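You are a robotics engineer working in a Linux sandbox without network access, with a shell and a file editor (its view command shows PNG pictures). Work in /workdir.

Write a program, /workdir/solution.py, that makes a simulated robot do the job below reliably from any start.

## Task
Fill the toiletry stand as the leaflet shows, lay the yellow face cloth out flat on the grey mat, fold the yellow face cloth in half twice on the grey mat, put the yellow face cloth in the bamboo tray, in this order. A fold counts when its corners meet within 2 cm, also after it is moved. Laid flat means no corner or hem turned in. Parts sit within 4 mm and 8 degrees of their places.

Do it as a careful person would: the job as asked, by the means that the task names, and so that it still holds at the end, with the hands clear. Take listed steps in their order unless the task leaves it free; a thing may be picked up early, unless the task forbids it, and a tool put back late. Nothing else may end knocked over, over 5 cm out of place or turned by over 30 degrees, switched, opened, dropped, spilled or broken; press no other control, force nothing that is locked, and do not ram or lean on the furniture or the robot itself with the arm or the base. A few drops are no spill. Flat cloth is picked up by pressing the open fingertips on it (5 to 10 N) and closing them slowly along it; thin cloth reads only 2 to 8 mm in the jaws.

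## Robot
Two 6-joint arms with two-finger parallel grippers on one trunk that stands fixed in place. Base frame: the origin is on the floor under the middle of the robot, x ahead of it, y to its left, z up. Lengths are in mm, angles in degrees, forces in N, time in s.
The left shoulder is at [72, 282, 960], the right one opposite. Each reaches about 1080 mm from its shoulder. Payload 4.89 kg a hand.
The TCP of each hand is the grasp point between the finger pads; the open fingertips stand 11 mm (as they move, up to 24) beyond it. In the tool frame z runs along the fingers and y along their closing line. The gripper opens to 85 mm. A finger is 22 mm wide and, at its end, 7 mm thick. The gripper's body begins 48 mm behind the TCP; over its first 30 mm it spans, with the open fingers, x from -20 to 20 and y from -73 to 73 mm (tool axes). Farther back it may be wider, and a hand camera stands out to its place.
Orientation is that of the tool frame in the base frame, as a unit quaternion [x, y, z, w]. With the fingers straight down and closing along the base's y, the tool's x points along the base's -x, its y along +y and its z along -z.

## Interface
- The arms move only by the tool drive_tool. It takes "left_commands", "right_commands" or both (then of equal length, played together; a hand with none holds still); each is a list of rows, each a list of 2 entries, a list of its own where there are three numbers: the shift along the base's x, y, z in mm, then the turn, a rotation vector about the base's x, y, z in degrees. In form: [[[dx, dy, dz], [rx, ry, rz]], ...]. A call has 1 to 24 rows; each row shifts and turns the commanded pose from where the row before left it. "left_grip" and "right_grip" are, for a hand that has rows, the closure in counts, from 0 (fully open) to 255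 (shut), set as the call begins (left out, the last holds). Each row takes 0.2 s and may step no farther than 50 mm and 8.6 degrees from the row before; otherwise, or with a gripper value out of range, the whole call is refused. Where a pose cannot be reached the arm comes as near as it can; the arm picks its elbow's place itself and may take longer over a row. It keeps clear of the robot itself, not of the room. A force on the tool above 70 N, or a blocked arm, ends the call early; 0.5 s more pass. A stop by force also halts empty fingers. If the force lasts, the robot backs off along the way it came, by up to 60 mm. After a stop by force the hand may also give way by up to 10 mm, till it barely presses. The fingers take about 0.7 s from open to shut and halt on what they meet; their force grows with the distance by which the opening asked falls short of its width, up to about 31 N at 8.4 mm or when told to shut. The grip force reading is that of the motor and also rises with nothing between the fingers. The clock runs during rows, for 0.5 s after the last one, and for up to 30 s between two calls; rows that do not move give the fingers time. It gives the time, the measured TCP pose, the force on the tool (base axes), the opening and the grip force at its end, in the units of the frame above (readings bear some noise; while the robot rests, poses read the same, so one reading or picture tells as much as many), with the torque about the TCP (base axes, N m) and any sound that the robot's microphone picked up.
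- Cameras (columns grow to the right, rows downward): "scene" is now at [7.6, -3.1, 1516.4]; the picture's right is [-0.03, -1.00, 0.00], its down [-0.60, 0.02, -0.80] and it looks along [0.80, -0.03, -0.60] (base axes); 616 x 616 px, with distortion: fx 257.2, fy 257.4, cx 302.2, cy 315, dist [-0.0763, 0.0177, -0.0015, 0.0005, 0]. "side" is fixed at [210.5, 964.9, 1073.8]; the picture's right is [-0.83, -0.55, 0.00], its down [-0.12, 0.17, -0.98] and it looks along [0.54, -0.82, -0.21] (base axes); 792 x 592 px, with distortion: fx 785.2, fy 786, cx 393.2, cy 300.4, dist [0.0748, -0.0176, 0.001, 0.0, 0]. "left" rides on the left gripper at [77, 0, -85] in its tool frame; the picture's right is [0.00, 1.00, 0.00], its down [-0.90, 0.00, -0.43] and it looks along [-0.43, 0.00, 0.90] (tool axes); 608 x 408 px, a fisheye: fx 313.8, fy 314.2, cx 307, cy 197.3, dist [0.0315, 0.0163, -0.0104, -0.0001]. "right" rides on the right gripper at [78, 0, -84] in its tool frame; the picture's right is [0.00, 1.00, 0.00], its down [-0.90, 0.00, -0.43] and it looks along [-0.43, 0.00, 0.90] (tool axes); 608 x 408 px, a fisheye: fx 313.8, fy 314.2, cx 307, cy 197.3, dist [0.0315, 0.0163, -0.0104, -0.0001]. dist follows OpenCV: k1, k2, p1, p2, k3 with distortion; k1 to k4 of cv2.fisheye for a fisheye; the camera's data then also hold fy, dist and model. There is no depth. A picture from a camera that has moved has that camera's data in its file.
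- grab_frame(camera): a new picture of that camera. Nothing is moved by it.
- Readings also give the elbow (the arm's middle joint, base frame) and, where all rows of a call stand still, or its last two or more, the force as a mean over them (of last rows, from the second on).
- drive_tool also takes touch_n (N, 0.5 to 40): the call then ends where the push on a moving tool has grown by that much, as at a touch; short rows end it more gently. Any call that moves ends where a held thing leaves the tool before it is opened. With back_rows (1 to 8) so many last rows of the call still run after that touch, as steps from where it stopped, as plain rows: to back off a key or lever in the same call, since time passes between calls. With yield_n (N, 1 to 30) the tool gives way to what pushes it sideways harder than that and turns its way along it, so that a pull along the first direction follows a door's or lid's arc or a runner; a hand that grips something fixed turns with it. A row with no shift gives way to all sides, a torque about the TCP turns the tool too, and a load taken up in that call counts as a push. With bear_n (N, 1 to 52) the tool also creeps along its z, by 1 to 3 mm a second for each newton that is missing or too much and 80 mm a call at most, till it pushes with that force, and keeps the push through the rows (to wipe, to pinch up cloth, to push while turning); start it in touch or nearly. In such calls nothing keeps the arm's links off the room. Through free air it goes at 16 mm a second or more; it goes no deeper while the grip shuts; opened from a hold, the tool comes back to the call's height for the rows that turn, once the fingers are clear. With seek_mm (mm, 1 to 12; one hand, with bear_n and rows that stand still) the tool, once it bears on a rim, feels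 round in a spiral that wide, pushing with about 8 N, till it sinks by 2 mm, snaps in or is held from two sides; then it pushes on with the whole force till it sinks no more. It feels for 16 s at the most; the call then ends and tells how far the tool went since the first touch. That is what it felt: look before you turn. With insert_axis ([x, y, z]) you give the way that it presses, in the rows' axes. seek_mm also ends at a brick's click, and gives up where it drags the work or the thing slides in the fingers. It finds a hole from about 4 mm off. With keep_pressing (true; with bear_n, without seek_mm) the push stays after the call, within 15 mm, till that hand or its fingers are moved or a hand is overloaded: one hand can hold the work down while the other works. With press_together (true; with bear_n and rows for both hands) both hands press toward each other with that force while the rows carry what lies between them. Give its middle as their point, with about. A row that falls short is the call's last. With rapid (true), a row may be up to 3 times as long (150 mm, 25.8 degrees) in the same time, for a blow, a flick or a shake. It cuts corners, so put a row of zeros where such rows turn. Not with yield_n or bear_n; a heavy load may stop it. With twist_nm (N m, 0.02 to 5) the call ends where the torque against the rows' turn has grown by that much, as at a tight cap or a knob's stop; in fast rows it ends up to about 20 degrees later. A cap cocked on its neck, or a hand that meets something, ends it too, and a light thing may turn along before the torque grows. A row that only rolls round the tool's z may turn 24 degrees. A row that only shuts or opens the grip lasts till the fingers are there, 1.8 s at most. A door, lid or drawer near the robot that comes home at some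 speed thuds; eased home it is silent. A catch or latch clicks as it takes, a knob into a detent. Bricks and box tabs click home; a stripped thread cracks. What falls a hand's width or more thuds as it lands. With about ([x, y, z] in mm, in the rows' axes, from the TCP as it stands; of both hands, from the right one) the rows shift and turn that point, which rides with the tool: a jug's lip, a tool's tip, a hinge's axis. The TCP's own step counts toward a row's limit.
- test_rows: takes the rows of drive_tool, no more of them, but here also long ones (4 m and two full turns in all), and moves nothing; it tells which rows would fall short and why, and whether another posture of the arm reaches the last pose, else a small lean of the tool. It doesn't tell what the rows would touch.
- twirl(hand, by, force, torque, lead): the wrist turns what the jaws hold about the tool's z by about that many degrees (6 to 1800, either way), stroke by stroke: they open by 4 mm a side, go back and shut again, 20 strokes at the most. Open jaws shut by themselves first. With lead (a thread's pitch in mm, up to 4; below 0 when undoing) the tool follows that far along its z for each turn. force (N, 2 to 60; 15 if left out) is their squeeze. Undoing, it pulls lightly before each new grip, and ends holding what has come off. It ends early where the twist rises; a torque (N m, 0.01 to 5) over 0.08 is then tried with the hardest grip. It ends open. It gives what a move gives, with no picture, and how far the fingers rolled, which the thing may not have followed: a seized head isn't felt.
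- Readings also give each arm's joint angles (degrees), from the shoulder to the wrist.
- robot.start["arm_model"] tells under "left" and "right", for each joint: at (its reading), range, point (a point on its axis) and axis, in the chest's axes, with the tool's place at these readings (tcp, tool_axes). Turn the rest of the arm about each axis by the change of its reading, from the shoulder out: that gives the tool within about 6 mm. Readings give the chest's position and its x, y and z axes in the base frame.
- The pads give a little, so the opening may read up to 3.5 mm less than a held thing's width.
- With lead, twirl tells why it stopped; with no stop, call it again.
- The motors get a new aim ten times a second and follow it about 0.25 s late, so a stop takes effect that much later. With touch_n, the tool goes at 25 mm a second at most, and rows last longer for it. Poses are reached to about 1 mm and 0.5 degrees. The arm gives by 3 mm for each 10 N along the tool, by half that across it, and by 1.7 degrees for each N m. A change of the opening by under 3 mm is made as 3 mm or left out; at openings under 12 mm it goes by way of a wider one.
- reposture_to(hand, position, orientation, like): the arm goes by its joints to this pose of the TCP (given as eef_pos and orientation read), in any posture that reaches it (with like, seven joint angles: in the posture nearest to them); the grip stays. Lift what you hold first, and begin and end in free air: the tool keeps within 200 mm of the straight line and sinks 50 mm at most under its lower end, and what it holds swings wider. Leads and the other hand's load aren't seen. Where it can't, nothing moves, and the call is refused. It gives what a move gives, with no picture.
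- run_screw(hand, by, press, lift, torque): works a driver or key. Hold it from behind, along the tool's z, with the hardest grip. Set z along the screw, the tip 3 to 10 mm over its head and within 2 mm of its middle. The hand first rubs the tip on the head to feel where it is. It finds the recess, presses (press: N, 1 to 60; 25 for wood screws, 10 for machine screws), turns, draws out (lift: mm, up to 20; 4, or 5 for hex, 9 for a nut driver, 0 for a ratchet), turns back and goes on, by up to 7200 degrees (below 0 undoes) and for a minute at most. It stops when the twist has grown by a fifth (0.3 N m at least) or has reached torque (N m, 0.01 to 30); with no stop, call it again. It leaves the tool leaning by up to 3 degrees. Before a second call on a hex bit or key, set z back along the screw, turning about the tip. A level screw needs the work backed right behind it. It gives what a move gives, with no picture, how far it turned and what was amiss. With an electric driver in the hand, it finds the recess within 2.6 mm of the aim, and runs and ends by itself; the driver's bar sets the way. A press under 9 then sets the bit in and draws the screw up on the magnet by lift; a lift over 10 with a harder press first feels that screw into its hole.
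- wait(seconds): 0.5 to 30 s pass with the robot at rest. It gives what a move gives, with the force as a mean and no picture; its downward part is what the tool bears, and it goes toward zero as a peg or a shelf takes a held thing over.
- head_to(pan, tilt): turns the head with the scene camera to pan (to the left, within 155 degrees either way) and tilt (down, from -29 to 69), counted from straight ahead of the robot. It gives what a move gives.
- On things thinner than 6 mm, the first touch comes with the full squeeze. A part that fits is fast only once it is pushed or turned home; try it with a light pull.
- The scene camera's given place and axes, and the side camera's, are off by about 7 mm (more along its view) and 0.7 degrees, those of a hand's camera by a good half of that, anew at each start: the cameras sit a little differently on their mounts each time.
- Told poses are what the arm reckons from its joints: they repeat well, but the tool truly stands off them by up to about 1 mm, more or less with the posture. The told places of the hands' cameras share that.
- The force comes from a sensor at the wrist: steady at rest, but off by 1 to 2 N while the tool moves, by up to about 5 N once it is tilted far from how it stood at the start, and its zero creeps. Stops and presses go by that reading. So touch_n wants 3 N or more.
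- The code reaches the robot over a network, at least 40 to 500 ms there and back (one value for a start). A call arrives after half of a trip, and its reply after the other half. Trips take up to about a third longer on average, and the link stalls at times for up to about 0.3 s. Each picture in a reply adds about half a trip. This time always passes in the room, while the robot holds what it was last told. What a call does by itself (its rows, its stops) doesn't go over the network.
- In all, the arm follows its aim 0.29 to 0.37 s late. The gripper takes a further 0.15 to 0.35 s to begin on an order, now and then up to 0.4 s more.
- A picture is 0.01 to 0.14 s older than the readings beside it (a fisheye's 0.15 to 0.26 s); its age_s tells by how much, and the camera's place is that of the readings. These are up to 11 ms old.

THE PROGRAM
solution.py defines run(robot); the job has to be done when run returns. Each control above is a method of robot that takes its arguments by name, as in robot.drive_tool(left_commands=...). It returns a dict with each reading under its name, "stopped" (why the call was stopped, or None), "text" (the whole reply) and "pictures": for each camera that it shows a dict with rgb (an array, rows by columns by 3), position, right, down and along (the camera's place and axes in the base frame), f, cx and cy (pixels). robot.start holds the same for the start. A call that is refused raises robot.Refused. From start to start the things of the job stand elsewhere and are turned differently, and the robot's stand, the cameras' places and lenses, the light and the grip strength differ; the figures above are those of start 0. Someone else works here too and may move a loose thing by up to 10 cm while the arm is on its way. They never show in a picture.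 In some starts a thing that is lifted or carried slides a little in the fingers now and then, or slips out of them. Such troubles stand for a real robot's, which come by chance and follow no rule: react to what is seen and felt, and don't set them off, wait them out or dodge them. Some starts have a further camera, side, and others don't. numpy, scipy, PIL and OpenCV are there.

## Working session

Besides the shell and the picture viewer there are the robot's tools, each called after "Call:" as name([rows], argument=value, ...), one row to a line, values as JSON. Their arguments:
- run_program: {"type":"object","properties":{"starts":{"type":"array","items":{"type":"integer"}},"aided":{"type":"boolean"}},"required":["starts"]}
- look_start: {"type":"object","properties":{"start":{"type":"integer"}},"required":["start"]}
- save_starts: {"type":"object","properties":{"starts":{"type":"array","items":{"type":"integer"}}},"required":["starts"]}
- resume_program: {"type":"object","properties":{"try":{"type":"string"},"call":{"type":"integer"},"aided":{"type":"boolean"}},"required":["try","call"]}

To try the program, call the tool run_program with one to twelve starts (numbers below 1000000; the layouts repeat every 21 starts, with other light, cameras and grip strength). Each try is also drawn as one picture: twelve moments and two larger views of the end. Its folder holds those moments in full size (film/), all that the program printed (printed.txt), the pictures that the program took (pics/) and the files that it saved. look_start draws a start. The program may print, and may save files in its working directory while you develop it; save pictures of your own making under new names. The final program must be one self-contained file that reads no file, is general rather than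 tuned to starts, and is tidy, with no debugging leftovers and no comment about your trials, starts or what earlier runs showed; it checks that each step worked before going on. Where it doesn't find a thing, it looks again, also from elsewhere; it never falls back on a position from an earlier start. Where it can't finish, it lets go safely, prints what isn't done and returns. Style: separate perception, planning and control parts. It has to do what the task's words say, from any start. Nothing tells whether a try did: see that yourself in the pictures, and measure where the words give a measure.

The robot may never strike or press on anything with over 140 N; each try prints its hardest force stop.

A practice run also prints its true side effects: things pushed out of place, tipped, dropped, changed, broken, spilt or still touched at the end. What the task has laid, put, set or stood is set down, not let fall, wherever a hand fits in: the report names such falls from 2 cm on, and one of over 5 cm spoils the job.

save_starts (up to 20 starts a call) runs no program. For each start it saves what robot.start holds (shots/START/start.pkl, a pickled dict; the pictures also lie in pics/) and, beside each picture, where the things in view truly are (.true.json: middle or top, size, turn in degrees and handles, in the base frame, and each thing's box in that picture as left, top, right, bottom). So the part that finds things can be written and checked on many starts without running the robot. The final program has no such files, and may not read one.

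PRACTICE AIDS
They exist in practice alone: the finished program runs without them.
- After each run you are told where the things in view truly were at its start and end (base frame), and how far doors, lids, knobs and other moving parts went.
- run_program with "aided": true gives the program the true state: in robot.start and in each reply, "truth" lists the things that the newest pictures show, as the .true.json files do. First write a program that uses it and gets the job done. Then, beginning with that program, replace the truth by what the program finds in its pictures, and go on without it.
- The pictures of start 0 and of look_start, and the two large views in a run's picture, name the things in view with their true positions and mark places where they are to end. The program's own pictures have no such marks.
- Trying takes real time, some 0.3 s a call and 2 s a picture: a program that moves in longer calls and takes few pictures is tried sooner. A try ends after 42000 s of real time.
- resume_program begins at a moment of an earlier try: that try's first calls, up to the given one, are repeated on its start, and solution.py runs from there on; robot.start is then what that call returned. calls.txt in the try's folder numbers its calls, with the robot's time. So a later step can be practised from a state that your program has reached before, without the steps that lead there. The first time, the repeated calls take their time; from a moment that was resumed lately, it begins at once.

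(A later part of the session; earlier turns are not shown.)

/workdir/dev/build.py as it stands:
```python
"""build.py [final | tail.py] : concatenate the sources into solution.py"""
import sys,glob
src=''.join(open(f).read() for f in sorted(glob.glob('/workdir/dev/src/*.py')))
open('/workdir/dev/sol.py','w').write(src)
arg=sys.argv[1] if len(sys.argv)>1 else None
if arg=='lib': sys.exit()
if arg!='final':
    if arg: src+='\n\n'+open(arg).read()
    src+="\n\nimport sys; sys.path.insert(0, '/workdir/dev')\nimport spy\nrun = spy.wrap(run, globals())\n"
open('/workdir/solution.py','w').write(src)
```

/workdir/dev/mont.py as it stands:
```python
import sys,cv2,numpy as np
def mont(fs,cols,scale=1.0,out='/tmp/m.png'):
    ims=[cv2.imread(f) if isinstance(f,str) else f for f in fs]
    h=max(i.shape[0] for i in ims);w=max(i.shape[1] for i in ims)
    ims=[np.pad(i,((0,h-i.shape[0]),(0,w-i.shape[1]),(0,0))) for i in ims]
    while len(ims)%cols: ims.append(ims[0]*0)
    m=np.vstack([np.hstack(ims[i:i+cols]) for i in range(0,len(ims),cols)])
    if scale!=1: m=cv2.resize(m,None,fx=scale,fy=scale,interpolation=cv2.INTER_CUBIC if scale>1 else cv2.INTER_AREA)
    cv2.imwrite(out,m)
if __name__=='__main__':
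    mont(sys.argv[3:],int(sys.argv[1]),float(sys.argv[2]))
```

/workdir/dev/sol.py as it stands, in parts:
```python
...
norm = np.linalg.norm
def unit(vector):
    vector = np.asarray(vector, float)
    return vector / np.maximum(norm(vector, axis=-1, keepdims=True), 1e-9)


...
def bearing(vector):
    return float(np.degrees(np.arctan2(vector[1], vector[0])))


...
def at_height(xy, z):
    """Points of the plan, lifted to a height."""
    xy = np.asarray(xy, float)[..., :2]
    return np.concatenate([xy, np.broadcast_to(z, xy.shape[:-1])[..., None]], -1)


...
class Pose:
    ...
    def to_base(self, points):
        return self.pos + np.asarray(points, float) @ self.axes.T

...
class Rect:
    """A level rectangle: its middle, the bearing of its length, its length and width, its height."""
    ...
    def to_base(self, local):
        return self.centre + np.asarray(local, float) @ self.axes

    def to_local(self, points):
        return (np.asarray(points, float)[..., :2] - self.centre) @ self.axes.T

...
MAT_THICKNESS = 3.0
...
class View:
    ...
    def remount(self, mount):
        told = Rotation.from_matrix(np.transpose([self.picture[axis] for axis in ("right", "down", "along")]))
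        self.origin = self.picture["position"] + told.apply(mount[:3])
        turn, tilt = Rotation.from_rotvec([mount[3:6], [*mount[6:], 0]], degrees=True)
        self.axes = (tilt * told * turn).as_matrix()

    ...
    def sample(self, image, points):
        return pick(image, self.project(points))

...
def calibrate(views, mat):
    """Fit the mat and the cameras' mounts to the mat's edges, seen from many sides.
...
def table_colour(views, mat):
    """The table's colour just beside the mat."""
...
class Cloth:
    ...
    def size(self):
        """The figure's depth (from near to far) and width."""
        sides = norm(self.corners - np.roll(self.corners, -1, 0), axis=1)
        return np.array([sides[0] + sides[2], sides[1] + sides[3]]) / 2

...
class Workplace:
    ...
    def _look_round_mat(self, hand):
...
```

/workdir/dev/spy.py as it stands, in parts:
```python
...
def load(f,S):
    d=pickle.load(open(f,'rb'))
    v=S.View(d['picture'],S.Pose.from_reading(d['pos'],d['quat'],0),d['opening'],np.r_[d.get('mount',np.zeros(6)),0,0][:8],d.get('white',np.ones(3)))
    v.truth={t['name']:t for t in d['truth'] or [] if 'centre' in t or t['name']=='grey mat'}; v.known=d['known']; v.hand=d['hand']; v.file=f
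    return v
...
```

```bash
cd /workdir/dev; cat src/24_cloth.py src/26_judge.py src/30_plan_parts.py src/52_stand.py; cat spy.py; cat rr.sh cv.py pv.py
```

```text
# ------------------------------------------------------------------------------------------------------
# The cloth
# ------------------------------------------------------------------------------------------------------

@dataclass(frozen=True)
class Tip:
    """A pointed place of the cloth's outline: the point, where its two edges would meet, and their directions."""
    index: int
    pos: np.ndarray
    apex: np.ndarray
    edges: np.ndarray

    @property
    def angle(self):
        return (bearing(self.edges[0]) - bearing(self.edges[1])) % 360

    @property
    def inward(self):
        return unit(self.edges.sum(0))

    @property
    def flaw(self):
        """How unlike a true corner of the cloth it is: under 1 for most of those, over 2 for most folds."""
        return abs(self.angle - 90) / 25 + norm(self.apex - self.pos) / 6


def line_through(points):
    middle = points.mean(0)
    return middle, np.linalg.svd(points - middle, full_matrices=False)[2][0]


def crossing(line, other):
    (point, direction), (other_point, other_direction) = line, other
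    return point + direction * cross(other_point - point, other_direction) / cross(direction, other_direction)


class Cloth:
    """The cloth's outline from above, counter-clockwise with a point every millimetre, and which of
    its points are true edges rather than the border of the picture or of the hand."""

    def __init__(self, outline, seen):
        self.outline, self.seen = outline, seen
        self.centre = outline.mean(0)

    @property
    def is_whole(self):
        return bool(self.seen.mean() > 0.98)

    def stretch(self, first, last):
        """The outline from one index on to another."""
        return self.outline[np.arange(first, first + (last - first) % len(self.outline) + 1) % len(self.outline)]

    @cached_property
    def tips(self):
        before, after = (np.roll(self.outline, shift, 0) - self.outline for shift in (22, -22))
        angles = np.degrees(np.arctan2(cross(after, before), (before * after).sum(1))) % 360
        peaks = (angles < 150) & (angles == minimum_filter1d(angles, 31, mode="wrap"))
        tips = []
        for i in np.flatnonzero(peaks & minimum_filter1d(self.seen, 41, mode="wrap")):
            lines = [line_through(self.stretch(i - 39, i - 8)), line_through(self.stretch(i + 8, i + 39))]
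            edges = np.array([direction * np.sign(direction @ (middle - self.outline[i])) for middle, direction in lines])
            if 20 < (bearing(edges[0]) - bearing(edges[1])) % 360 < 150:
                apex, near = crossing(*lines), self.stretch(i - 15, i + 15)
                tips.append(Tip(int(i), near[norm(near - apex, axis=1).argmin()], apex, edges))
        return tips

    def bow(self, tip, other):
        """How far the outline strays from the straight line between two tips, on its straighter way round."""
        return min(float(np.abs(cross(self.stretch(a.index, b.index) - a.pos, unit(b.pos - a.pos))).max())
                   for a, b in ((tip, other), (other, tip)))

    @cached_property
    def corners(self):
        """The four-sided figure that fits the outline: far left, near left, near right, far right."""
        rect = enclosing_rect(self.outline, 0.0)
        corners = []
        for signs in ((1, 1), (-1, 1), (-1, -1), (1, -1)):
            local = rect.to_local(self.outline) / rect.size * signs
            halves = [(local[:, axis] > 0) & (np.abs(local[:, 1 - axis] - 0.22) < 0.17) for axis in (0, 1)]
            if min(half.sum() for half in halves) < 10:
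                return rect.corners
            corners.append(crossing(*(line_through(self.outline[half]) for half in halves)))
        return np.array(corners)

    @property
    def size(self):
        """The figure's depth (from near to far) and width."""
        sides = norm(self.corners - np.roll(self.corners, -1, 0), axis=1)
        return np.array([sides[0] + sides[2], sides[1] + sides[3]]) / 2

    @property
    def bluntness(self):
        """How far the outline stays from the figure's corners, at the worst."""
        return float(norm(self.corners[:, None] - self.outline, axis=2).min(1).max())

    @property
    def waviness(self):
        """How far the outline strays from the figure's sides, at the worst."""
        return float(np.abs(beyond_hull(self.corners, self.outline)).max())


def find_cloth(view, z):
    """The cloth, taken to lie at a height, or None."""
    plan = Plan(view, view.to_plane(view.centre, z), 480, z)
    clear = plan.of(view.clear) > 0.99
    outlines = plan.outlines(opened(clear & (plan.of(view.yellowness) > CLOTH_YELLOWNESS), 1))
    if not outlines or area_of(outlines[0]) < (CLOTH_SIDE / 4) ** 2:
        return None
    ring = gaussian_filter1d(outlines[0], 1.0, axis=0, mode="wrap")
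    ring = np.vstack([ring, ring[:1]])
    run = np.concatenate([[0], np.cumsum(norm(np.diff(ring, axis=0), axis=1))])
    outline = np.stack([np.interp(np.arange(run[-1]), run, ring[:, axis]) for axis in (0, 1)], -1)
    return Cloth(outline, pick(cv2.erode(clear.astype(np.float32), disc(4), borderValue=0), outline - plan.corner) > 0.5)


def judge_flat(cloth, mat):
    """Whether the cloth lies on the mat with no corner or hem turned in."""
    return bool(cloth.is_whole and np.abs(cloth.size - CLOTH_SIDE).max() < 11 and cloth.bluntness < 9
                and cloth.waviness < 10 and mat.outside_by(cloth.corners).max() < 0)


def judge_folded(cloth, layers_deep, layers_wide):
    """Whether the outline is that of the cloth folded so often each way, with its corners together."""
    excess = cloth.size - CLOTH_SIDE / np.array([layers_deep, layers_wide])
    return bool(cloth.is_whole and -18 < excess.min() and excess.max() < 20 and cloth.bluntness < 22
                and cloth.waviness < 18)


# ======================================================================================================
# Planning
# ======================================================================================================

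def hand_spheres(pose, opening):
    """Spheres that cover the fingers, the gripper and its camera: their middles and their radii."""
    half = opening / 2
    paired = [(0, half + 3, tip_length(opening) - 10, 11), (0, half + 8, -10, 14), (0, half + 14, -35, 20),
              (0, 53, -63, 22), (0, 25, -68, 22)]
    spheres = np.array(paired + [(x, -y, z, radius) for x, y, z, radius in paired]
                       + [(0, 0, -105, 42), (0, 0, -150, 45), (83, 0, -98, 28), (-50, 0, -120, 28)])
    return pose.to_base(spheres[:, :3]), spheres[:, 3]


def clearance(pose, opening, bodies, boxes=()):
    """The narrowest gap between the hand and bodies, or boxes that are given by their tops."""
    middles, radii = hand_spheres(pose, opening)
    distances = [body.distance_to(middles) for body in bodies]
    distances += [np.hypot(np.maximum(box.outside_by(middles), 0), np.maximum(middles[:, 2] - box.z, 0))
                  for box in boxes]
    return min([np.inf] + [float((distance - radii).min()) for distance in distances])


def walls_of(tray):
    return [Rect(tray.to_base(normal * (tray.size - TRAY_WALL) / 2), tray.yaw,
                 np.where(normal, TRAY_WALL, tray.size), tray.z) for normal in SQUARE_NORMALS]


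# ------------------------------------------------------------------------------------------------------
# Taking and placing the parts
# ------------------------------------------------------------------------------------------------------

AMPLE_CLEARANCE = 14.0
CARRY_MARGIN = 24.0


@dataclass(frozen=True)
class Transfer:
    """How a part gets to its place: the hand's pose and opening as it takes it, and its yaw as it lets go."""
    grasp: Pose
    opening: float
    place_yaw: float


def grasp_pose(body, yaw, lean):
    """The pose that takes an upright part, leaning about the closing line only."""
    part = body.part
    pose = Pose(body.foot + UP * (part.tip_height + 11 * np.sin(np.radians(abs(lean)))), yaw, lean * heading(yaw))
    along, tips = pose.axes[:, 2], tip_length(2 * part.radius)
    return pose.moved(at_height(along * min(tips, part.height / 5), 0) - along * tips)


def release_opening(part):
    return 2 * part.radius + 14


def placing_pose(pose, body, foot, yaw):
    """The pose in which a hand that holds the body has its foot at a place, after turning it about the vertical."""
    turn = heading(yaw - pose.yaw)
    turned = Pose(pose.pos, yaw, pose.lean[0] * turn + pose.lean[1] * left_of(turn))
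    return turned.moved(foot - body.carried(pose, turned).foot)


def plan_transfer(hand, body, goal, others, stand):
    """The way to take a part and to set it in its place that best keeps the hand clear of all else."""
    def best(place, lean, openings, boxes):
        """(merit, pose, opening) of the best grasp of a part at a place."""
        options = []
        for turn, opening in product(range(-105, 106, 15), openings):
            pose = grasp_pose(place, bearing(outward_from(hand, place.foot)) + turn, lean)
            if wrist_span(hand, pose.up(100)) < LONGEST_SPAN - 5:
                gap = min(clearance(pose, opening, others, boxes), AMPLE_CLEARANCE)
                options.append((gap - 0.06 * abs(turn) - 0.25 * (openings[0] - opening), pose, opening))
        return max(options, key=lambda option: option[0], default=None)

    openings = [min(FULL_OPENING, 2 * body.part.radius + spare) for spare in (26, 14)]
    transfers = []
    for lean in range(0, 41, 4):
        take, place = best(body, lean, openings, [stand]), best(goal, lean, [release_opening(body.part)], [])
        if take and place:
            transfers.append((take[0] + place[0] - 0.2 * lean, Transfer(take[1], take[2], place[1].yaw)))
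    if not transfers:
        raise Trouble(f"the {body.part.name} is out of reach")
    return max(transfers, key=lambda option: option[0])[1]


def carry_height(body, goal, others, stand):
    """How high the foot has to be for the straight way to the goal."""
    way = np.linspace(body.foot[:2], goal.foot[:2], 40)
    tops = [other.top for other in others
            if norm(way - other.middle[:2], axis=1).min() < body.part.radius + other.part.radius + 21]
    return max([stand.z] + tops) + CARRY_MARGIN


def tap_offsets():
    """Where to try a part on its hole, the likeliest first."""
    rings = [radius * heading(np.arange(count) * 360 / count + turn)
             for radius, count, turn in ((1.7, 4, 0), (2.6, 4, 45), (3.6, 8, 0))]
    return np.concatenate([[[0, 0]], *rings])


class StandJob:
    """Puts the parts in the stand in the leaflet's order."""

    HAND, ATTEMPTS = "left", 6
    LOOKOUTS = ((-110, 330, 360), (0, 400, 360), (-120, 440, 250), (70, 440, 250), (70, 240, 250), (-120, 240, 250),
                (-110, 10, 375), (-30, 600, 300))

    def __init__(self, place):
        self.place, self.arms = place, place.arms
        self.area = place.region(45, 320, (540, 1000))
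        self.safe_height = place.table_z + 170
        self.stand, self.filled, self.loose = None, [], {}

    def run(self):
        self.search(LEAFLET_ORDER, least_lookouts=2)
        for part in LEAFLET_ORDER:
            if not any(self.transfer(part) for _ in range(self.ATTEMPTS)):
                raise Trouble(f"the {part.name} does not get into the stand")
            self.filled.append(part)
            del self.loose[part]
        self.arms.travel({self.HAND: parking_pose(self.HAND)}, self.safe_height)

    def others(self, part):
        return ([body for other, body in self.loose.items() if other is not part]
                + [seated(other, self.stand) for other in self.filled])

    def view_from(self, pose, opening=FULL_OPENING):
        self.arms.travel({self.HAND: pose}, self.safe_height, opening)
        return self.arms.look(self.HAND)

    def search(self, parts, least_lookouts=1):
        """Look over the table, from as many places as it takes to find the stand and these parts."""
        stand, matches = None, {}
        for count, lookout in enumerate(self.LOOKOUTS, 1):
            view = self.view_from(self.place.above_mat(*lookout))
            stand = stand or find_stand(view, self.area, self.filled)
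            for part in parts:
                body, quality = find_part(view, part, self.area)
                if body and quality > matches.get(part, 0):
                    self.loose[part], matches[part] = body, quality
            if stand and len(matches) == len(parts) and count >= least_lookouts:
                self.stand = stand
                return
        raise Trouble("not to be seen: " + ", ".join(["the stand"] * (not stand)
                                                     + [f"the {p.name}" for p in parts if p not in matches]))

    def plan(self, body):
        return plan_transfer(self.HAND, body, seated(body.part, self.stand), self.others(body.part), self.stand)

    def inspect(self, part):
        """Look at a part and its neighbours from above it. Gives the part, or None if it is not there."""
        if part not in self.loose:
            self.search([part])
        view = self.view_from(self.plan(self.loose[part]).grasp.up(115))
        for other, body in list(self.loose.items()):
            if norm(body.foot - self.loose[part].foot) < 200:
                near = Rect(body.foot[:2], 0.0, np.array([270.0, 270.0]), body.foot[2])
                self.loose[other] = find_part(view, other, near)[0] or (None if other is part else body)
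                if self.loose[other] is None:
                    del self.loose[other]
                    return None
        return self.loose[part]

    def transfer(self, part):
        """One attempt to get a part into its place. Says whether it is there."""
        body = self.inspect(part)
        if body is None:
            return False
        transfer = self.plan(body)
        held = self.take(body, transfer)
        if held:
            held = self.carry(held, transfer)
        if held:
            self.insert(held, transfer)
        self.let_go(part)
        if held and self.is_seated(part):
            return True
        self.loose.pop(part, None)
        return False

    def holds(self, part):
        return 2 * min(radius for _, radius in part.profile + part.cap) - 6 < self.arms.opening(self.HAND) < 2 * part.radius + 4

    def take(self, body, transfer):
        """Grasp the part. Gives it as it then stands between the fingers, or None."""
        view = self.view_from(transfer.grasp.up(60), transfer.opening)
        seen = find_again(view, body, self.others(body.part))
        if seen is None or norm(seen.foot - body.foot) > 8:
            return None
        grasp = transfer.grasp.moved(seen.foot - body.foot)
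        if self.arms.go(self.HAND, grasp.up(55), grasp, step=5, touch_n=8, settle=1):
            return None
        self.arms.set_opening([self.HAND], 0)
        return seen if self.holds(body.part) else None

    def move_held(self, body, foot, yaw, **options):
        """Take a held part's foot to a place. Gives the part and why the move was stopped."""
        before = self.arms.pose(self.HAND)
        stopped = self.arms.go(self.HAND, placing_pose(before, body, foot, yaw), **options)
        return body.carried(before, self.arms.pose(self.HAND)), stopped

    def move_and_watch(self, body, foot, yaw):
        """move_held through free air, then look how the part sits. Gives it (None if it is lost) and the view."""
        body, _ = self.move_held(body, foot, yaw, step=22, settle=2)
        view = self.arms.look(self.HAND)
        return find_in_hand(view, body) if self.holds(body.part) else None, view

    def carry(self, body, transfer):
        """Bring a held part just over its place, and find the stand anew from there. Gives the part, or None."""
        part = body.part
        goal = seated(part, self.stand)
        height = carry_height(body, goal, self.others(part), self.stand)
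        for foot, yaw in ((at_height(body.foot, height), transfer.grasp.yaw),
                          (at_height(goal.foot, height), transfer.place_yaw),
                          (goal.foot + UP * (part.sinks + 20), transfer.place_yaw)):
            body, view = self.move_and_watch(body, foot, yaw)
            if body is None:
                return None
        stand, fit = fit_stand(view, self.stand, self.filled, [body], goal.foot[:2])
        self.stand = stand
        return body

    def insert(self, body, transfer):
        """Lower the part into its hole; where it lands on the rim, try a little to the side."""
        part, yaw = body.part, transfer.place_yaw
        seat = seated(part, self.stand).foot
        for offset in tap_offsets():
            goal = seat + at_height(offset, 0)
            for _ in range(2):
                body, _ = self.move_held(body, goal + UP * (part.sinks + 6), yaw, settle=1)
            body, _ = self.move_held(body, goal - 8 * UP, yaw, step=2.5, touch_n=4)
            if body.foot[2] < seat[2] + max(part.sinks - 6, part.sinks / 2):
                break
            body, _ = self.move_and_watch(body, at_height(body.foot, seat[2] + part.sinks + 20), yaw)
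            if body is None:
                return
        if body.foot[2] > seat[2] + 3:
            self.arms.bear([self.HAND], 8, rows=6, yield_n=3)

    def let_go(self, part):
        """Open the fingers a little and rise clear."""
        self.arms.set_opening([self.HAND], max(release_opening(part), self.arms.opening(self.HAND)))
        pose = self.arms.pose(self.HAND)
        self.arms.go(self.HAND, pose.up(40), pose.at(at_height(pose.pos, max(self.safe_height, pose.pos[2] + 40))),
                     step=25, settle=2)

    def is_seated(self, part):
        view = self.arms.look(self.HAND)
        self.stand, _ = fit_stand(view, self.stand, self.filled + [part], (), seated(part, self.stand).foot[:2])
        return find_seated(view, part, self.stand, [body for body in self.others(part) if body.part.hole < part.hole]) is not None
"""Development only: logs calls, saves views with the truth."""
import sys,pickle,time,functools,traceback,os
import numpy as np
np.set_printoptions(precision=1,suppress=True,linewidth=200)
CUR=None
def where(skip=('_drive','drive_tool','grab_frame','move','go','look','set_opening','bear','traced','align','call','travel','view_from','move_held')):
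    f=sys._getframe(2)
    while f and (f.f_code.co_name in skip or f.f_code.co_name.startswith('<')): f=f.f_back
    return f.f_code.co_name if f else '?'
class Spy:
    def __init__(s,robot,G):
        s.r=robot; s.G=G; s.start=robot.start; s.Refused=robot.Refused; s.n=0; s.state=robot.start; s.truth={}; s.note(robot.start); s.arms=None
    def note(s,o):
        for t in o.get('truth') or []:
            if 'centre' in t or t['name']=='grey mat':
                old=s.truth.get(t['name']); s.truth[t['name']]=t
                if old and 'centre' in t and 'cloth' not in t['name'] and (np.linalg.norm(np.array(old['centre'])-t['centre'])>2.5 or abs(old.get('tilt',0)-t.get('tilt',0))>2):
                    print('      T',t['name'],t['centre'],'tilt',t.get('tilt'))
                if 'cloth' in t['name'] and (not old or np.abs(np.array(old['own_corners'])-t['own_corners']).max()>1.5):
                    print('      C',np.array(t['own_corners']).astype(int).tolist(),t['lies_open'],int(t['top_z']))
    def call(s,name,kw):
        t=time.time(); o=getattr(s.r,name)(**kw); s.n+=1; s.state=o
        txt=f"[{s.n}] {where()} t={o['t']:.0f}"
        for h in ('left','right'):
            if h+'_commands' in kw or kw.get('hand')==h:
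                P=s.G['Pose'].from_reading(o[h+'_eef_pos'],o[h+'_orientation'],0)
                txt+=f" {h[0].upper()}{P.pos} y{P.yaw:.0f} l{P.lean.round().astype(int)} F{np.array(o[h+'_ft_force']).round().astype(int)} w{o[h+'_grip_width']} g{o[h+'_gripper_force']:.0f}"
        txt+=''.join(f' {k}={v}' for k,v in kw.items() if 'commands' not in k and 'grip' not in k)
        if o.get('stopped'): txt+=' STOP '+o['stopped'].replace('stopped in ','').replace('the force on the tool changed by as much as was asked','touch').split(';')[0][:90]
        if o.get('sound'): txt+=' SOUND '+str(o['sound'])[:60]
        if 'seek_mm' in kw or os.environ.get('FULL'): txt+=' TEXT '+o['text'][:300].replace('\n',' | ')
        print(txt); s.note(o); return o
    def drive_tool(s,**kw): return s.call('drive_tool',kw)
    def wait(s,**kw): return s.call('wait',kw)
    def reposture_to(s,**kw): return s.call('reposture_to',kw)
    def test_rows(s,**kw): s.n+=1; return s.r.test_rows(**kw)
    def grab_frame(s,camera):
        o=s.r.grab_frame(camera=camera); s.n+=1; w=where(); s.note(o)
        if camera in('left','right'):
            d=dict(picture=o['pictures'][camera],hand=camera,pos=s.state[camera+'_eef_pos'],quat=s.state[camera+'_orientation'],opening=s.state[camera+'_grip_width'],truth=o.get('truth'),known=dict(s.truth))
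            if s.arms: d.update(mount=s.arms.mount[camera],white=s.arms.white[camera])
            pickle.dump(d,open(f'v{s.n:03d}_{w}.pkl','wb'))
        print(f'[{s.n}] look {camera} {w}')
        return o
def short(v):
    if isinstance(v,np.ndarray): return str(v) if v.size<13 else f'<{v.shape}>'
    if isinstance(v,(float,np.floating)): return f'{v:.2f}'
    if isinstance(v,(list,tuple)): return '('+', '.join(short(x) for x in v[:8])+')'
    if isinstance(v,dict): return '{'+', '.join(f'{short(k)}:{short(x)}' for k,x in v.items())+'}'
    n=type(v).__name__
    if n=='Pose': return f'Pose({v.pos} y{v.yaw:.0f} l{v.lean.round()})'
    if n=='Part': return v.name
    if n=='Tip': return f'Tip({v.pos} a{v.angle:.0f} f{v.flaw:.1f})'
    if n=='Cloth': return f'Cloth({v.size} b{v.bluntness:.1f} w{v.waviness:.1f} whole={v.is_whole} {v.corners.round().astype(int).tolist()})' if v.bluntness<30 else f'Cloth(at {v.centre} whole={v.is_whole})'
    if hasattr(v,'__dataclass_fields__'): return n+'('+', '.join(short(getattr(v,k)) for k in v.__dataclass_fields__)+')'
    return str(v)
def wrap(run,G):
    def wrapped(robot):
        global CUR
        out=sys.stdout; sys.stdout=open('log.txt','w',buffering=1)
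        CUR=s=Spy(robot,G)
        init=G['Arms'].__init__
        def init2(a,*x,**k): init(a,*x,**k); s.arms=a
        G['Arms'].__init__=init2
        def trace(f,name):
            @functools.wraps(f)
            def traced(*a,**k):
                t=time.process_time(); r=f(*a,**k); dt=time.process_time()-t
                print(f'   > {name} {short(r)[:330]}'+(f' ({dt:.1f}s)' if dt>.5 else '')); return r
            return traced
        for name,f in list(G.items()):
            if callable(f) and name.startswith(('find_','plan_','calibrate','fit_stand','judge_')) and name not in('find_part','plan_tip_pinch'): G[name]=trace(f,name)
        try: run(s)
        except BaseException: traceback.print_exc(file=sys.stdout); print('CRASH',file=out)
        print('END'); sys.stdout=out
    return wrapped
def load(f,S):
    d=pickle.load(open(f,'rb'))
    v=S.View(d['picture'],S.Pose.from_reading(d['pos'],d['quat'],0),d['opening'],np.r_[d.get('mount',np.zeros(6)),0,0][:8],d.get('white',np.ones(3)))
    v.truth={t['name']:t for t in d['truth'] or [] if 'centre' in t or t['name']=='grey mat'}; v.known=d['known']; v.hand=d['hand']; v.file=f
    return v
def variant():
    import fcntl
    with open('/workdir/dev/queue.txt','r+') as f:
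        fcntl.flock(f,fcntl.LOCK_EX); L=f.read().splitlines(); f.seek(0); f.truncate(); f.write('\n'.join(L[1:]))
    v=eval('dict('+L[0]+')'); print('VARIANT',v); return v
def resumed(G,robot,run):
    """a ClothJob with the calibration of an earlier run"""
    import glob
    D=[pickle.load(open(f,'rb')) for f in sorted(glob.glob(f'/workdir/runs/{run}/v*.pkl'))[13:20]]
    arms=G['Arms'](robot)
    for d in D: arms.mount[d['hand']]=d['mount']; arms.white[d['hand']]=d['white']
    K=D[-1]['known']; Rect=G['Rect']; p=G['Workplace'].__new__(G['Workplace']); p.arms=arms; p.table_z=740.
    p.mat=Rect(np.array(K['grey mat']['top'][:2]),0.,np.array([348.,358.]),743.)
    t=K['toiletry stand']; st=Rect(np.array(t['centre'][:2]),t['yaw']+90,G['STAND_SIZE'],762.)
    j=G['ClothJob'](p,[G['seated'](q,st) for q in G['LEAFLET_ORDER']],st)
    t=K['bamboo tray']; j.tray=Rect(np.array(t['centre'][:2]),t['yaw']+90,G['TRAY_SIZE'],766.)
    return j
#!/bin/bash
# rr.sh first_run_number : results of experiments
for d in /workdir/runs/*; do n=$(basename $d); if [ $((10#${n:0:3})) -ge $1 ]; then echo "$n $(grep -E '^VARIANT' $d/log.txt | cut -c9- | tr -d \"\')"; grep -E '^R |Error|Trouble' $d/log.txt | cut -c1-170; fi; done
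"""cv.py cols scale pattern... : top views of the cloth pictures"""
import sys,glob,cv2,numpy as np,sol as S,spy
from mont import mont
def top(v,half=230,c=None,z=747,res=1.):
    t=v.known.get('yellow face cloth'); m=v.known['grey mat']['top']
    c=np.array(m[:2]) if c is None else c
    g=np.arange(half,-half,-res); Y,X=np.meshgrid(c[1]+g,c[0]+g)
    uv=v.project(np.dstack([X,Y,X*0+z])).astype(np.float32)
    im=cv2.remap(cv2.cvtColor(v.picture['rgb'],cv2.COLOR_RGB2BGR),uv,None,cv2.INTER_CUBIC)
    if t:
        for i,p in enumerate(t['own_corners']):
            u=(int((c[1]+half-p[1])/res),int((c[0]+half-p[0])/res)); cv2.circle(im,u,3,(255,0,0),1); cv2.putText(im,str(i),(u[0]+4,u[1]-4),0,.5,(255,0,0),1)
    cv2.putText(im,v.file.split('_start')[1][:-4][:14]+f" {t['lies_open'] if t else ''}",(5,20),0,.6,(0,0,255),2)
    return im
if __name__=='__main__':
    ims=[]
    for pat in sys.argv[3:]:
        for f in sorted(glob.glob('/workdir/runs/'+pat)):
            v=spy.load(f,S)
            if v.hand=='left' and v.known['yellow face cloth']['centre'][0]<930: ims.append(top(v))
    mont(ims,int(sys.argv[1]),float(sys.argv[2]))
"""pv.py cols scale first pattern... : raw pictures"""
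import sys,cv2,glob,pickle
from mont import mont
ims=[]
for pat in sys.argv[4:]:
  for f in sorted(glob.glob('/workdir/runs/'+pat))[int(sys.argv[3]):]:
    d=pickle.load(open(f,'rb')); im=cv2.cvtColor(d['picture']['rgb'],cv2.COLOR_RGB2BGR).copy(); cv2.putText(im,f[14:-4].replace('start',''),(5,20),0,.7,(0,0,255),2); ims.append(im)
mont(ims,int(sys.argv[1]),float(sys.argv[2]))
```

```bash
cd /workdir/dev; ls /workdir/runs | tail -30; ./rr.sh 43; ls /workdir/runs/044*; python3 pv.py 3 0.8 0 '044*/v*.pkl'; cat /workdir/shots/3/pics/*left*.true.json | head -c 3500
```

```text
023_start5
024_start20
025_start20
026_start20
027_start0
027_start10
027_start13
027_start20
027_start3
027_start5
028_start3
029_start3
030_start3
031_start3
032_start3
033_start3
034_start3
035_start3
036_start3
037_start3
038_start3
039_start3
040_start3
041_start3
042_start3
043_start3
044_start3
045_start3
046_start3
047_start3
043_start3 {steps: c, opc: 70, dc: 52, lc: 0, gc: 30, zp: 18, cut: 70, back: 55, leanc: 0, relc: 60, zc: 8, yawc: -45}
R pinched w9.9 xy 12 3d 43 [[5, 1, 43], [-2, -9, 7], [-5, -1, 3], [0, 0, 0]] z 745.0 top 800.0 mid 
R ok True
R carry xy 54 3d 55 [[-24, -32, 14], [-32, -44, 6], [-30, -34, 1], [0, 0, 0]] z 748.0 top 781.0 mid [ 9. 10.]
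044_start3 {steps: 12s}
R fold1 [[0, -10, 17], [3, -9, 7]]
R fold2 xy 15 3d 22 [[2, 2, 22], [3, -13, 9], [1, -2, 5], [0, 0, 0]] z 746.0 top 778.0 mid 
R slid seen [550. -71.] 1 true [558. -64. 746.] xy 14 3d 24 [[0, 0, 24], [-8, -11, 8], [-2, -2, 5], [0, 0, 0]] z 737.0 top 775.0 mid 
R gripped w9.9 depth [[-9, 5], [-16, -4], [-7, 3], [6, 6]] xy 20 3d 25 [[-10, -1, 14], [-17, -10, 15], [-11, -3, 8], [0, 0, 0]] z 756.0 top 776.0 mid 
R laid xy 16 3d 25 [[-3, -3, 15], [3, -16, 19], [-4, -8, 11], [0, 0, 0]] z 781.0 top 800.0 mid 
R F [-0.4 -0.3 -1.1]
R carry xy 17 3d 27 [[2, 3, 27], [7, -13, 9], [2, -6, 5], [0, 0, 0]] z 749.0 top 778.0 mid [ 0. -2.]
045_start3 {steps: 12s, s2: 0.5, op2: 70, d2: 29, g2: 20, e2: 70, l2: 6, ls: 50}
R fold1 [[-4, -11, 12], [1, -9, 7]]
R fold2 xy 27 3d 28 [[4, -15, 16], [5, -27, 5], [3, -4, 5], [0, 0, 0]] z 746.0 top 781.0 mid 
R slid seen [548. -76.] 2 true [558. -65. 746.] xy 26 3d 26 [[-8, -12, 17], [-15, -21, 5], [-1, -4, 5], [0, 0, 0]] z 739.0 top 780.0 mid 
R gripped w9.2 depth [[-10, 3], [4, -5], [3, 11], [13, 14]] xy 21 3d 26 [[-14, -12, 19], [-6, -20, 6], [-7, -4, 7], [0, 0, 0]] z 755.0 top 780.0 mid 
R laid xy 22 3d 27 [[1, -15, 22], [12, -18, 8], [0, -8, 9], [0, 0, 0]] z 774.0 top 796.0 mid 
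R F [-0.7  0.3  0. ]
R carry xy 29 3d 29 [[2, -17, 17], [7, -28, 3], [1, -7, 5], [0, 0, 0]] z 749.0 top 784.0 mid [-3.  7.]
046_start3 {steps: 12, adv2: 22, e2: 39}
R fold1 [[0, -10, 17], [3, -9, 7]]
R fold2 xy 12 3d 23 [[2, -1, 23], [1, -12, 10], [2, -9, 5], [0, 0, 0]] z 746.0 top 778.0 mid 
047_start3 {steps: 12, adv2: 32, e2: 34, s2: 0.25}
R fold1 [[1, -10, 17], [3, -9, 7]]
R fold2 xy 16 3d 21 [[0, -4, 21], [2, -16, 9], [2, -9, 4], [0, 0, 0]] z 746.0 top 777.0 mid 
calls.txt
film
film.png
log.txt
pics
printed.txt
solution.py
v002_locate_cloth.pkl
v014_locate_cloth.pkl
v026_locate_cloth.pkl
v033_run.pkl
v036_run.pkl
v038_run.pkl
v042_run.pkl
v046_run.pkl
{"time_s": 0.0, "things": [{"name": "toiletry stand", "centre": [830.0, 259.0, 751.0], "size": [72.0, 318.0, 22.0], "yaw": -92.0, "tilt": 0, "foot_top_z": [740.0, 762.0], "box": [209, 135, 274, 329]}, {"name": "footed soap dish", "centre": [657.0, 424.0, 756.0], "size": [58.0, 58.0, 33.0], "yaw": 131.0, "tilt": 0, "foot_top_z": [740.0, 773.0], "box": [349, 104, 402, 157]}, {"name": "shampoo bottle", "centre": [660.0, 340.0, 782.0], "size": [30.0, 30.0, 85.0], "yaw": -54.0, "tilt": 0, "foot_top_z": [740.0, 825.0], "box": [286, 115, 317, 155]}, {"name": "shower gel bottle", "centre": [830.0, 439.0, 782.0], "size": [30.0, 30.0, 85.0], "yaw": 71.0, "tilt": 0, "foot_top_z": [740.0, 825.0], "box": [360, 236, 390, 287]}, {"name": "lotion bottle", "centre": [957.0, 442.0, 782.0], "size": [30.0, 30.0, 85.0], "yaw": 173.0, "tilt": 0, "foot_top_z": [740.0, 825.0], "box": [352, 299, 380, 349]}, {"name": "tooth mug", "centre": [756.0, 391.0, 777.0], "size": [51.0, 51.0, 75.0], "yaw": -58.0, "tilt": 0, "foot_top_z": [740.0, 815.0], "box": [321, 180, 369, 246]}, {"name": "round guest soap", "centre": [765.0, 519.0, 750.0], "size": [45.0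, 45.0, 21.0], "yaw": -3.0, "tilt": 0, "foot_top_z": [740.0, 761.0], "box": [415, 189, 449, 224]}, {"name": "yellow face cloth", "centre": [962.0, -360.0, 758.0], "corners": [[872.0, -393.0, 746.0], [1025.0, -431.0, 743.0], [1049.0, -278.0, 763.0], [859.0, -260.0, 748.0]], "top_z": 790.0, "own_corners": [[1036.0, -285.0, 743.0], [993.0, -421.0, 745.0], [951.0, -462.0, 743.0], [859.0, -260.0, 748.0]], "lies_open": 0.36, "box": [-32, 235, 40, 326]}, {"name": "grey mat", "top": [785.0, 0.0, 743.0], "size": [356.0, 346.0], "yaw": -90.0}, {"name": "bamboo tray", "top": [733.0, -317.0, 746.0], "size": [182.0, 182.0], "yaw": -84.0}, {"name": "bamboo tray", "centre": [733.0, -317.0, 753.0], "size": [195.0, 195.0, 26.0], "yaw": -84.0, "tilt": 0, "foot_top_z": [740.0, 766.0], "box": [-64, 126, 16, 242]}]}
```

View /workdir/start0/pics/000_scene.png

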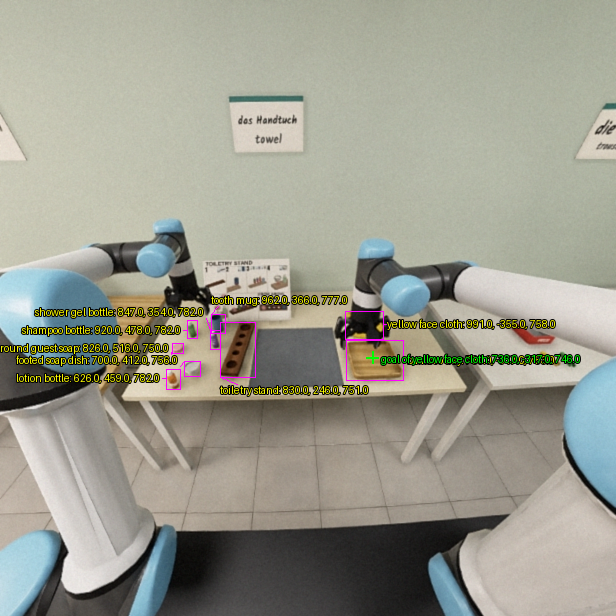

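View /tmp/m.png

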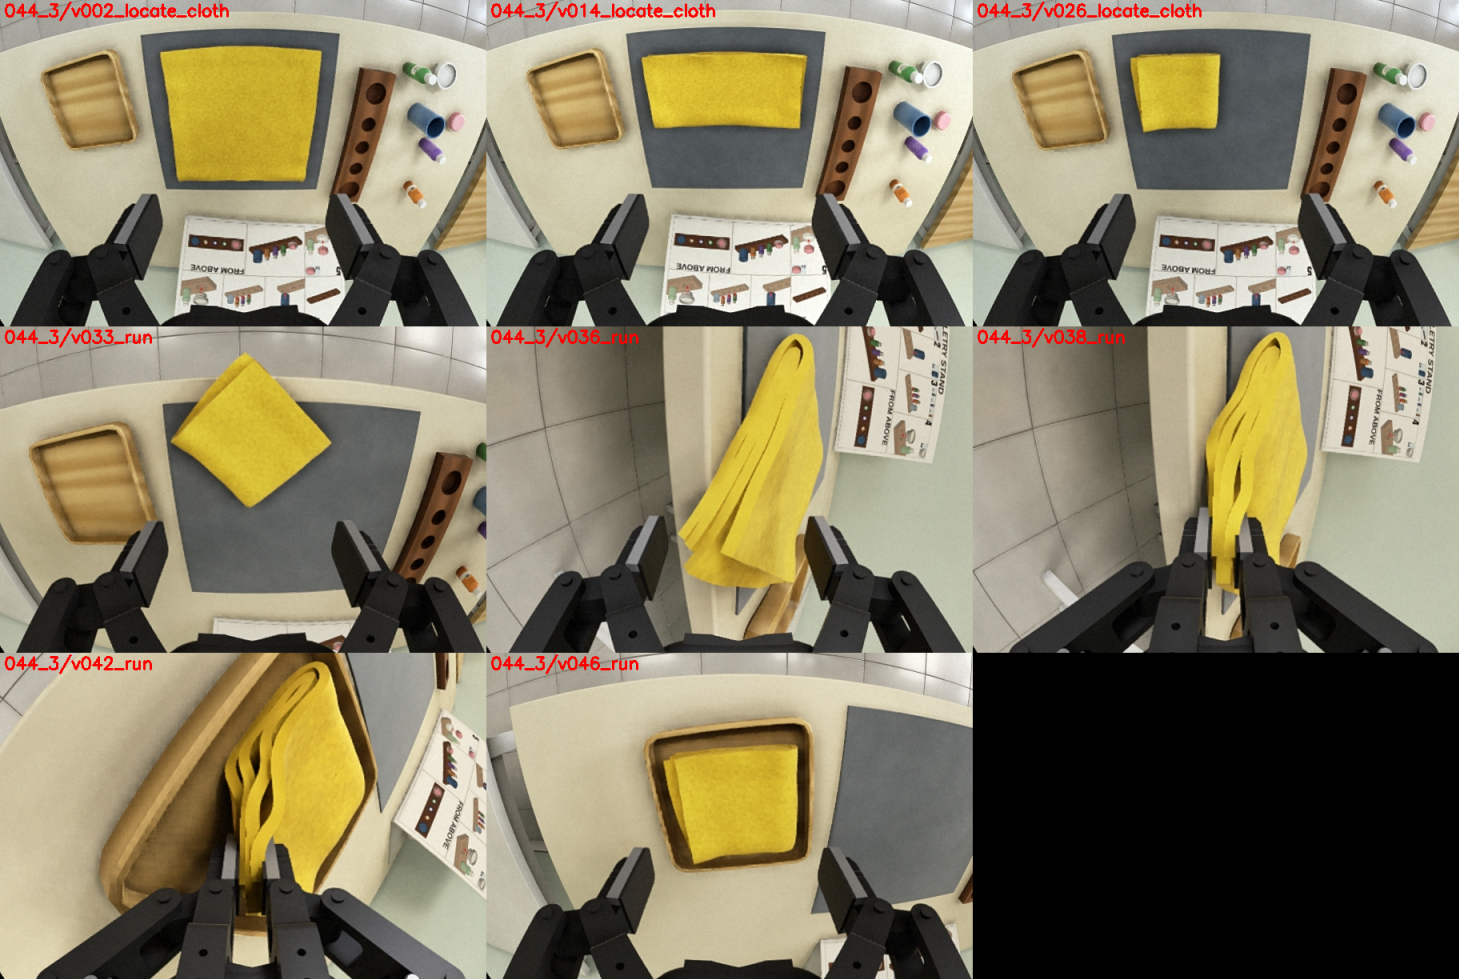

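```bash
cd /workdir/dev; cp -r src src_bak1; python3 - <<'E'
import re
def sub(f,a,b):
    s=open('src/'+f).read(); assert s.count(a)==1,(f,a,s.count(a)); open('src/'+f,'w').write(s.replace(a,b))
def cut(f,a,b,new):
    s=open('src/'+f).read(); i=s.index(a); j=s.index(b,i) if b else len(s); open('src/'+f,'w').write(s[:i]+new+s[j:])
# table edge
s=open('src/20_view.py').read()
s+='''

@dataclass(frozen=True)
class Edge:
    """The table's near edge: a point on it, and the direction from there into the table."""
    point: np.ndarray
    inward: np.ndarray

    def overhang(self, points):
        return (self.point - np.asarray(points, float)[..., :2]) @ self.inward


def find_table_edge(views, mat):
    """The line in front of the mat along which the table's colour ends, or None."""
    z, points = mat.z - MAT_THICKNESS, []
    run = np.arange(6.0, 150.0)
    probes = mat.to_base(np.dstack(np.meshgrid(-mat.size[0] / 2 - run, np.linspace(-0.5, 0.5, 25) * mat.size[1])))
    for view in views:
        colours = np.stack([view.sample(layer, at_height(probes, z)) for layer in np.moveaxis(view.colour, -1, 0)], -1)
        change = norm(gaussian_filter1d(colours, 1.0, axis=1) - colours[:, :4].mean(1, keepdims=True), axis=2)
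        ends = np.arange(len(probes)), (change > 0.06).argmax(1)
        visible = np.minimum.accumulate(view.sample(view.clear, at_height(probes, z)), axis=1) > 0.5
        points.extend(probes[ends][visible[ends] & (ends[1] > 0)])
    if len(points) < len(probes):
        return None
    local = mat.to_local(points)
    line = least_squares(lambda line: np.polyval(line, local[:, 1]) - local[:, 0], [0, np.median(local[:, 0])],
                         loss="cauchy", f_scale=1.5).x
    return Edge(mat.to_base([line[1], 0]), unit([1, -line[0]]) @ mat.axes)
'''
open('src/20_view.py','w').write(s)
E
python3 build.py lib; cat > t_edge.py <<'E'
import sol as S,spy,glob,numpy as np,pickle
for d in sorted(glob.glob('/workdir/runs/*')):
    F=sorted(glob.glob(d+'/v*_look_round_mat.pkl')); G=[f for f in sorted(glob.glob(d+'/v*.pkl')) if 'mat' not in f.split('/')[-1]]
    if len(F)<12 or not G or d[-3:]<'': continue
    V=[spy.load(f,S) for f in F]
    m=V[0].known['grey mat']['top']; mat=S.Rect(np.array(m[:2]),0.,np.array([348.,358.]),743.)
    views={h:[v for v in V if v.hand==h] for h in S.HANDS}
    mat,mount=S.calibrate(views,mat)
    for h in views:
        w=S.table_colour(views[h],mat)
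        for v in views[h]: v.remount(mount[h]); v.white=w
    out=[]
    for vs in (V,[views[h][0] for h in views],[views[h][1] for h in views]):
        e=S.find_table_edge(vs,mat); out.append('%.1f %.1f'%(e.point[0]-m[0],S.bearing(e.inward)) if e else None)
    print(d[14:],out)
E
python3 t_edge.py; python3 - <<'E'
import json,glob
for n in range(21):
    T={}
    for f in glob.glob(f'/workdir/shots/{n}/pics/*.true.json'):
        for t in json.load(open(f))['things']:
            if 'centre' in t or 'mat' in t['name']: T[t['name']]=t
    print(n,T['grey mat']['top'],T['grey mat']['yaw'],T['bamboo tray']['centre'],T['bamboo tray']['yaw'],end=' | ')
E
```

```text
022_start10 ['-205.3 0.1', '-206.5 0.1', '-205.5 0.1']
022_start11 ['-204.8 -0.2', '-205.3 -0.1', '-205.1 -0.1']
022_start3 ['-205.4 0.1', '-206.6 0.1', '-205.8 0.1']
022_start4 ['-204.5 -0.1', '-205.9 -0.1', '-204.4 -0.1']
022_start5 ['-205.0 -0.0', '-205.5 -0.2', '-205.1 0.0']
022_start6 ['-205.8 -0.1', '-206.6 -0.1', '-205.7 -0.0']
022_start7 ['-204.5 -0.1', '-205.4 -0.2', '-204.5 -0.1']
022_start8 ['-205.2 -0.0', '-205.8 -0.0', '-205.2 -0.0']
023_start0 ['-204.3 -0.1', '-205.3 -0.2', '-204.3 -0.1']
023_start10 ['-204.9 0.1', '-206.1 0.1', '-205.1 0.1']
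023_start15 ['-205.7 -0.1', '-206.4 -0.2', '-205.9 -0.0']
023_start20 ['-206.8 -0.5', None, '-207.6 -0.7']
023_start3 ['-205.7 0.1', '-206.7 0.3', '-206.1 0.1']
023_start5 ['-205.2 -0.2', '-205.7 -0.4', '-205.3 -0.1']
027_start0 ['-204.6 -0.1', '-205.6 -0.3', '-204.6 -0.2']
027_start10 ['-205.2 0.1', '-206.4 0.2', '-205.5 0.1']
027_start13 ['-204.9 -0.1', '-205.7 -0.1', '-205.1 -0.2']
027_start20 ['-206.6 -0.3', None, '-208.1 -1.0']
027_start3 ['-205.5 0.1', '-206.9 0.2', '-205.8 0.1']
027_start5 ['-205.1 -0.2', '-205.9 -0.3', '-205.1 -0.1']
0 [785.0, 0.0, 743.0] -90.0 [736.0, -317.0, 753.0] -89.0 | 1 [785.0, -100.0, 743.0] -90.0 [731.0, -418.0, 753.0] -83.0 | 2 [785.0, 0.0, 743.0] -90.0 [709.0, -328.0, 753.0] -90.0 | 3 [785.0, 0.0, 743.0] -90.0 [733.0, -317.0, 753.0] -84.0 | 4 [785.0, 0.0, 743.0] -90.0 [720.0, -320.0, 753.0] -81.0 | 5 [785.0, -50.0, 743.0] -90.0 [724.0, -410.0, 753.0] -85.0 | 6 [785.0, 0.0, 743.0] -90.0 [712.0, -332.0, 753.0] -93.0 | 7 [785.0, 0.0, 743.0] -90.0 [713.0, -356.0, 753.0] -87.0 | 8 [785.0, 0.0, 743.0] -90.0 [715.0, -334.0, 753.0] -88.0 | 9 [785.0, -100.0, 743.0] -90.0 [699.0, -460.0, 753.0] -91.0 | 10 [785.0, 50.0, 743.0] -90.0 [715.0, -251.0, 753.0] -94.0 | 11 [785.0, 0.0, 743.0] -90.0 [711.0, -346.0, 753.0] -99.0 | 12 [785.0, 0.0, 743.0] -90.0 [733.0, -352.0, 753.0] -93.0 | 13 [785.0, 50.0, 743.0] -90.0 [715.0, -256.0, 753.0] -88.0 | 14 [785.0, -100.0, 743.0] -90.0 [712.0, -460.0, 753.0] -83.0 | 15 [835.0, 0.0, 743.0] -90.0 [767.0, -359.0, 753.0] -81.0 | 16 [785.0, 0.0, 743.0] -90.0 [723.0, -348.0, 753.0] -99.0 | 17 [785.0, 100.0, 743.0] -90.0 [729.0, -253.0, 753.0] -89.0 | 18 [785.0, 0.0, 743.0] -90.0 [724.0, -328.0, 753.0] -94.0 | 19 [785.0, 0.0, 743.0] -90.0 [709.0, -342.0, 753.0] -82.0 | 20 [785.0, -100.0, 743.0] -90.0 [716.0, -413.0,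 753.0] -97.0 | 
```

```bash
cd /workdir; grep -v '^      C' runs/044_start3/log.txt | sed -n '/^\[27\]/,$p' | cut -c1-220; grep '^      C' runs/044_start3/log.txt | tail -12 | cut -c1-150; tail -5 dev/src/20_view.py
```

```text
[27] run t=282 L[ 500.2  480.7 1100.5] y-0 l[0 0] F[-1 -1  0] w85.1 g0
[28] run t=286 R[722.3 -66.3 795.6] y47 l[0 0] F[ 0  1 -1] w85.1 g0
[29] run t=289 R[722.3 -66.5 768.7] y47 l[0 0] F[0 0 2] w85.1 g0 touch_n=4 STOP row 9 (right hand): touch
[30] run t=292 R[648.  -66.1 769.4] y0 l[0 0] F[3 0 2] w85.1 g0
[31] run t=294 R[647.2 -66.4 828.3] y0 l[0 0] F[ 0  0 -2] w85.1 g0
[32] run t=297 L[ 585.   429.6 1042.4] y0 l[0 0] F[-1  0  1] w85.1 g0 R[647.3 -66.8 972.6] y-0 l[0 0] F[ 0  0 -2] w85.1 g0
[33] look right run
   > find_cloth Cloth([148.9 144.4] b4.0 w4.4 whole=True [[660, 39], [550, -71], [658, -167], [758, -67]])
R slid seen [550. -71.] 1 true [558. -64. 746.] xy 14 3d 24 [[0, 0, 24], [-8, -11, 8], [-2, -2, 5], [0, 0, 0]] z 737.0 top 775.0 mid 
[34] run t=303 R[500.8 -67.1 762.3] y-89 l[60  1] F[0 2 0] w72.3 g0
[35] run t=307 R[568.7 -65.3 761.9] y-89 l[60  1] F[-1  2  0] w72.3 g0 touch_n=6
[36] look right run
[37] run t=310 R[568.5 -65.  763.3] y-89 l[60  1] F[0 2 2] w9.9 g30
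[38] look right run
R gripped w9.9 depth [[-9, 5], [-16, -4], [-7, 3], [6, 6]] xy 20 3d 25 [[-10, -1, 14], [-17, -10, 15], [-11, -3, 8], [0, 0, 0]] z 756.0 top 776.0 mid 
[39] lead t=315 R[663.9 -64.1 978.5] y-89 l[60  1] F[-1  2 -1] w9.6 g31
[40] lead t=320 R[ 735.4 -313.9  874.1] y-39 l[38 47] F[-1  1 -2] w9.6 g30
[41] lead t=324 R[ 688.7 -371.7  788.4] y-39 l[25 31] F[ 0  0 -1] w9.6 g30
[42] look right run
R laid xy 16 3d 25 [[-3, -3, 15], [3, -16, 19], [-4, -8, 11], [0, 0, 0]] z 781.0 top 800.0 mid 
[43] run t=326 R[ 688.7 -371.4  788.8] y-39 l[25 31] F[ 0  0 -1] w37.0 g0
R F [-0.4 -0.3 -1.1]
[44] run t=329 R[ 668.  -396.3  906.1] y-39 l[25 31] F[-1  0 -2] w37.0 g0
[45] run t=333 L[ 585.1  430.4 1043.5] y-0 l[0 0] F[-1  0  0] w85.1 g0 R[ 683.1 -317.   951.6] y-0 l[0 0] F[-1  0 -1] w85.1 g0
[46] look right run
R carry xy 17 3d 27 [[2, 3, 27], [7, -13, 9], [2, -6, 5], [0, 0, 0]] z 749.0 top 778.0 mid [ 0. -2.]
END
      C [[667, 148, 746], [658, 131, 783], [654, -133, 753], [652, -130, 746]] 0.5 783
      C [[666, 149, 755], [658, 130, 793], [653, -130, 753], [652, -127, 746]] 0.5 793
      C [[669, -74, 783], [661, -131, 783], [653, -130, 751], [652, -128, 746]] 0.26 799
      C [[656, -119, 784], [659, -136, 777], [653, -130, 751], [652, -128, 746]] 0.27 788
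      C [[654, -126, 768], [655, -141, 755], [653, -130, 751], [652, -128, 746]] 0.28 778
      C [[561, -61, 762], [553, -72, 745], [558, -63, 743], [560, -61, 737]] 0.28 773
      C [[563, -61, 770], [556, -70, 771], [562, -63, 764], [573, -60, 756]] 0.26 776
      C [[659, -61, 985], [651, -69, 986], [657, -62, 979], [669, -59, 972]] 0.16 986
      C [[729, -315, 881], [734, -328, 882], [730, -318, 875], [736, -307, 867]] 0.19 882
      C [[684, -371, 796], [691, -383, 800], [684, -375, 792], [687, -368, 780]] 0.25 800
      C [[683, -374, 798], [685, -389, 794], [680, -382, 787], [680, -376, 775]] 0.27 798
      C [[673, -384, 776], [678, -400, 758], [673, -393, 754], [671, -387, 749]] 0.27 778
        return None
    local = mat.to_local(points)
    line = least_squares(lambda line: np.polyval(line, local[:, 1]) - local[:, 0], [0, np.median(local[:, 0])],
                         loss="cauchy", f_scale=1.5).x
    return Edge(mat.to_base([line[1], 0]), unit([1, -line[0]]) @ mat.axes)
```

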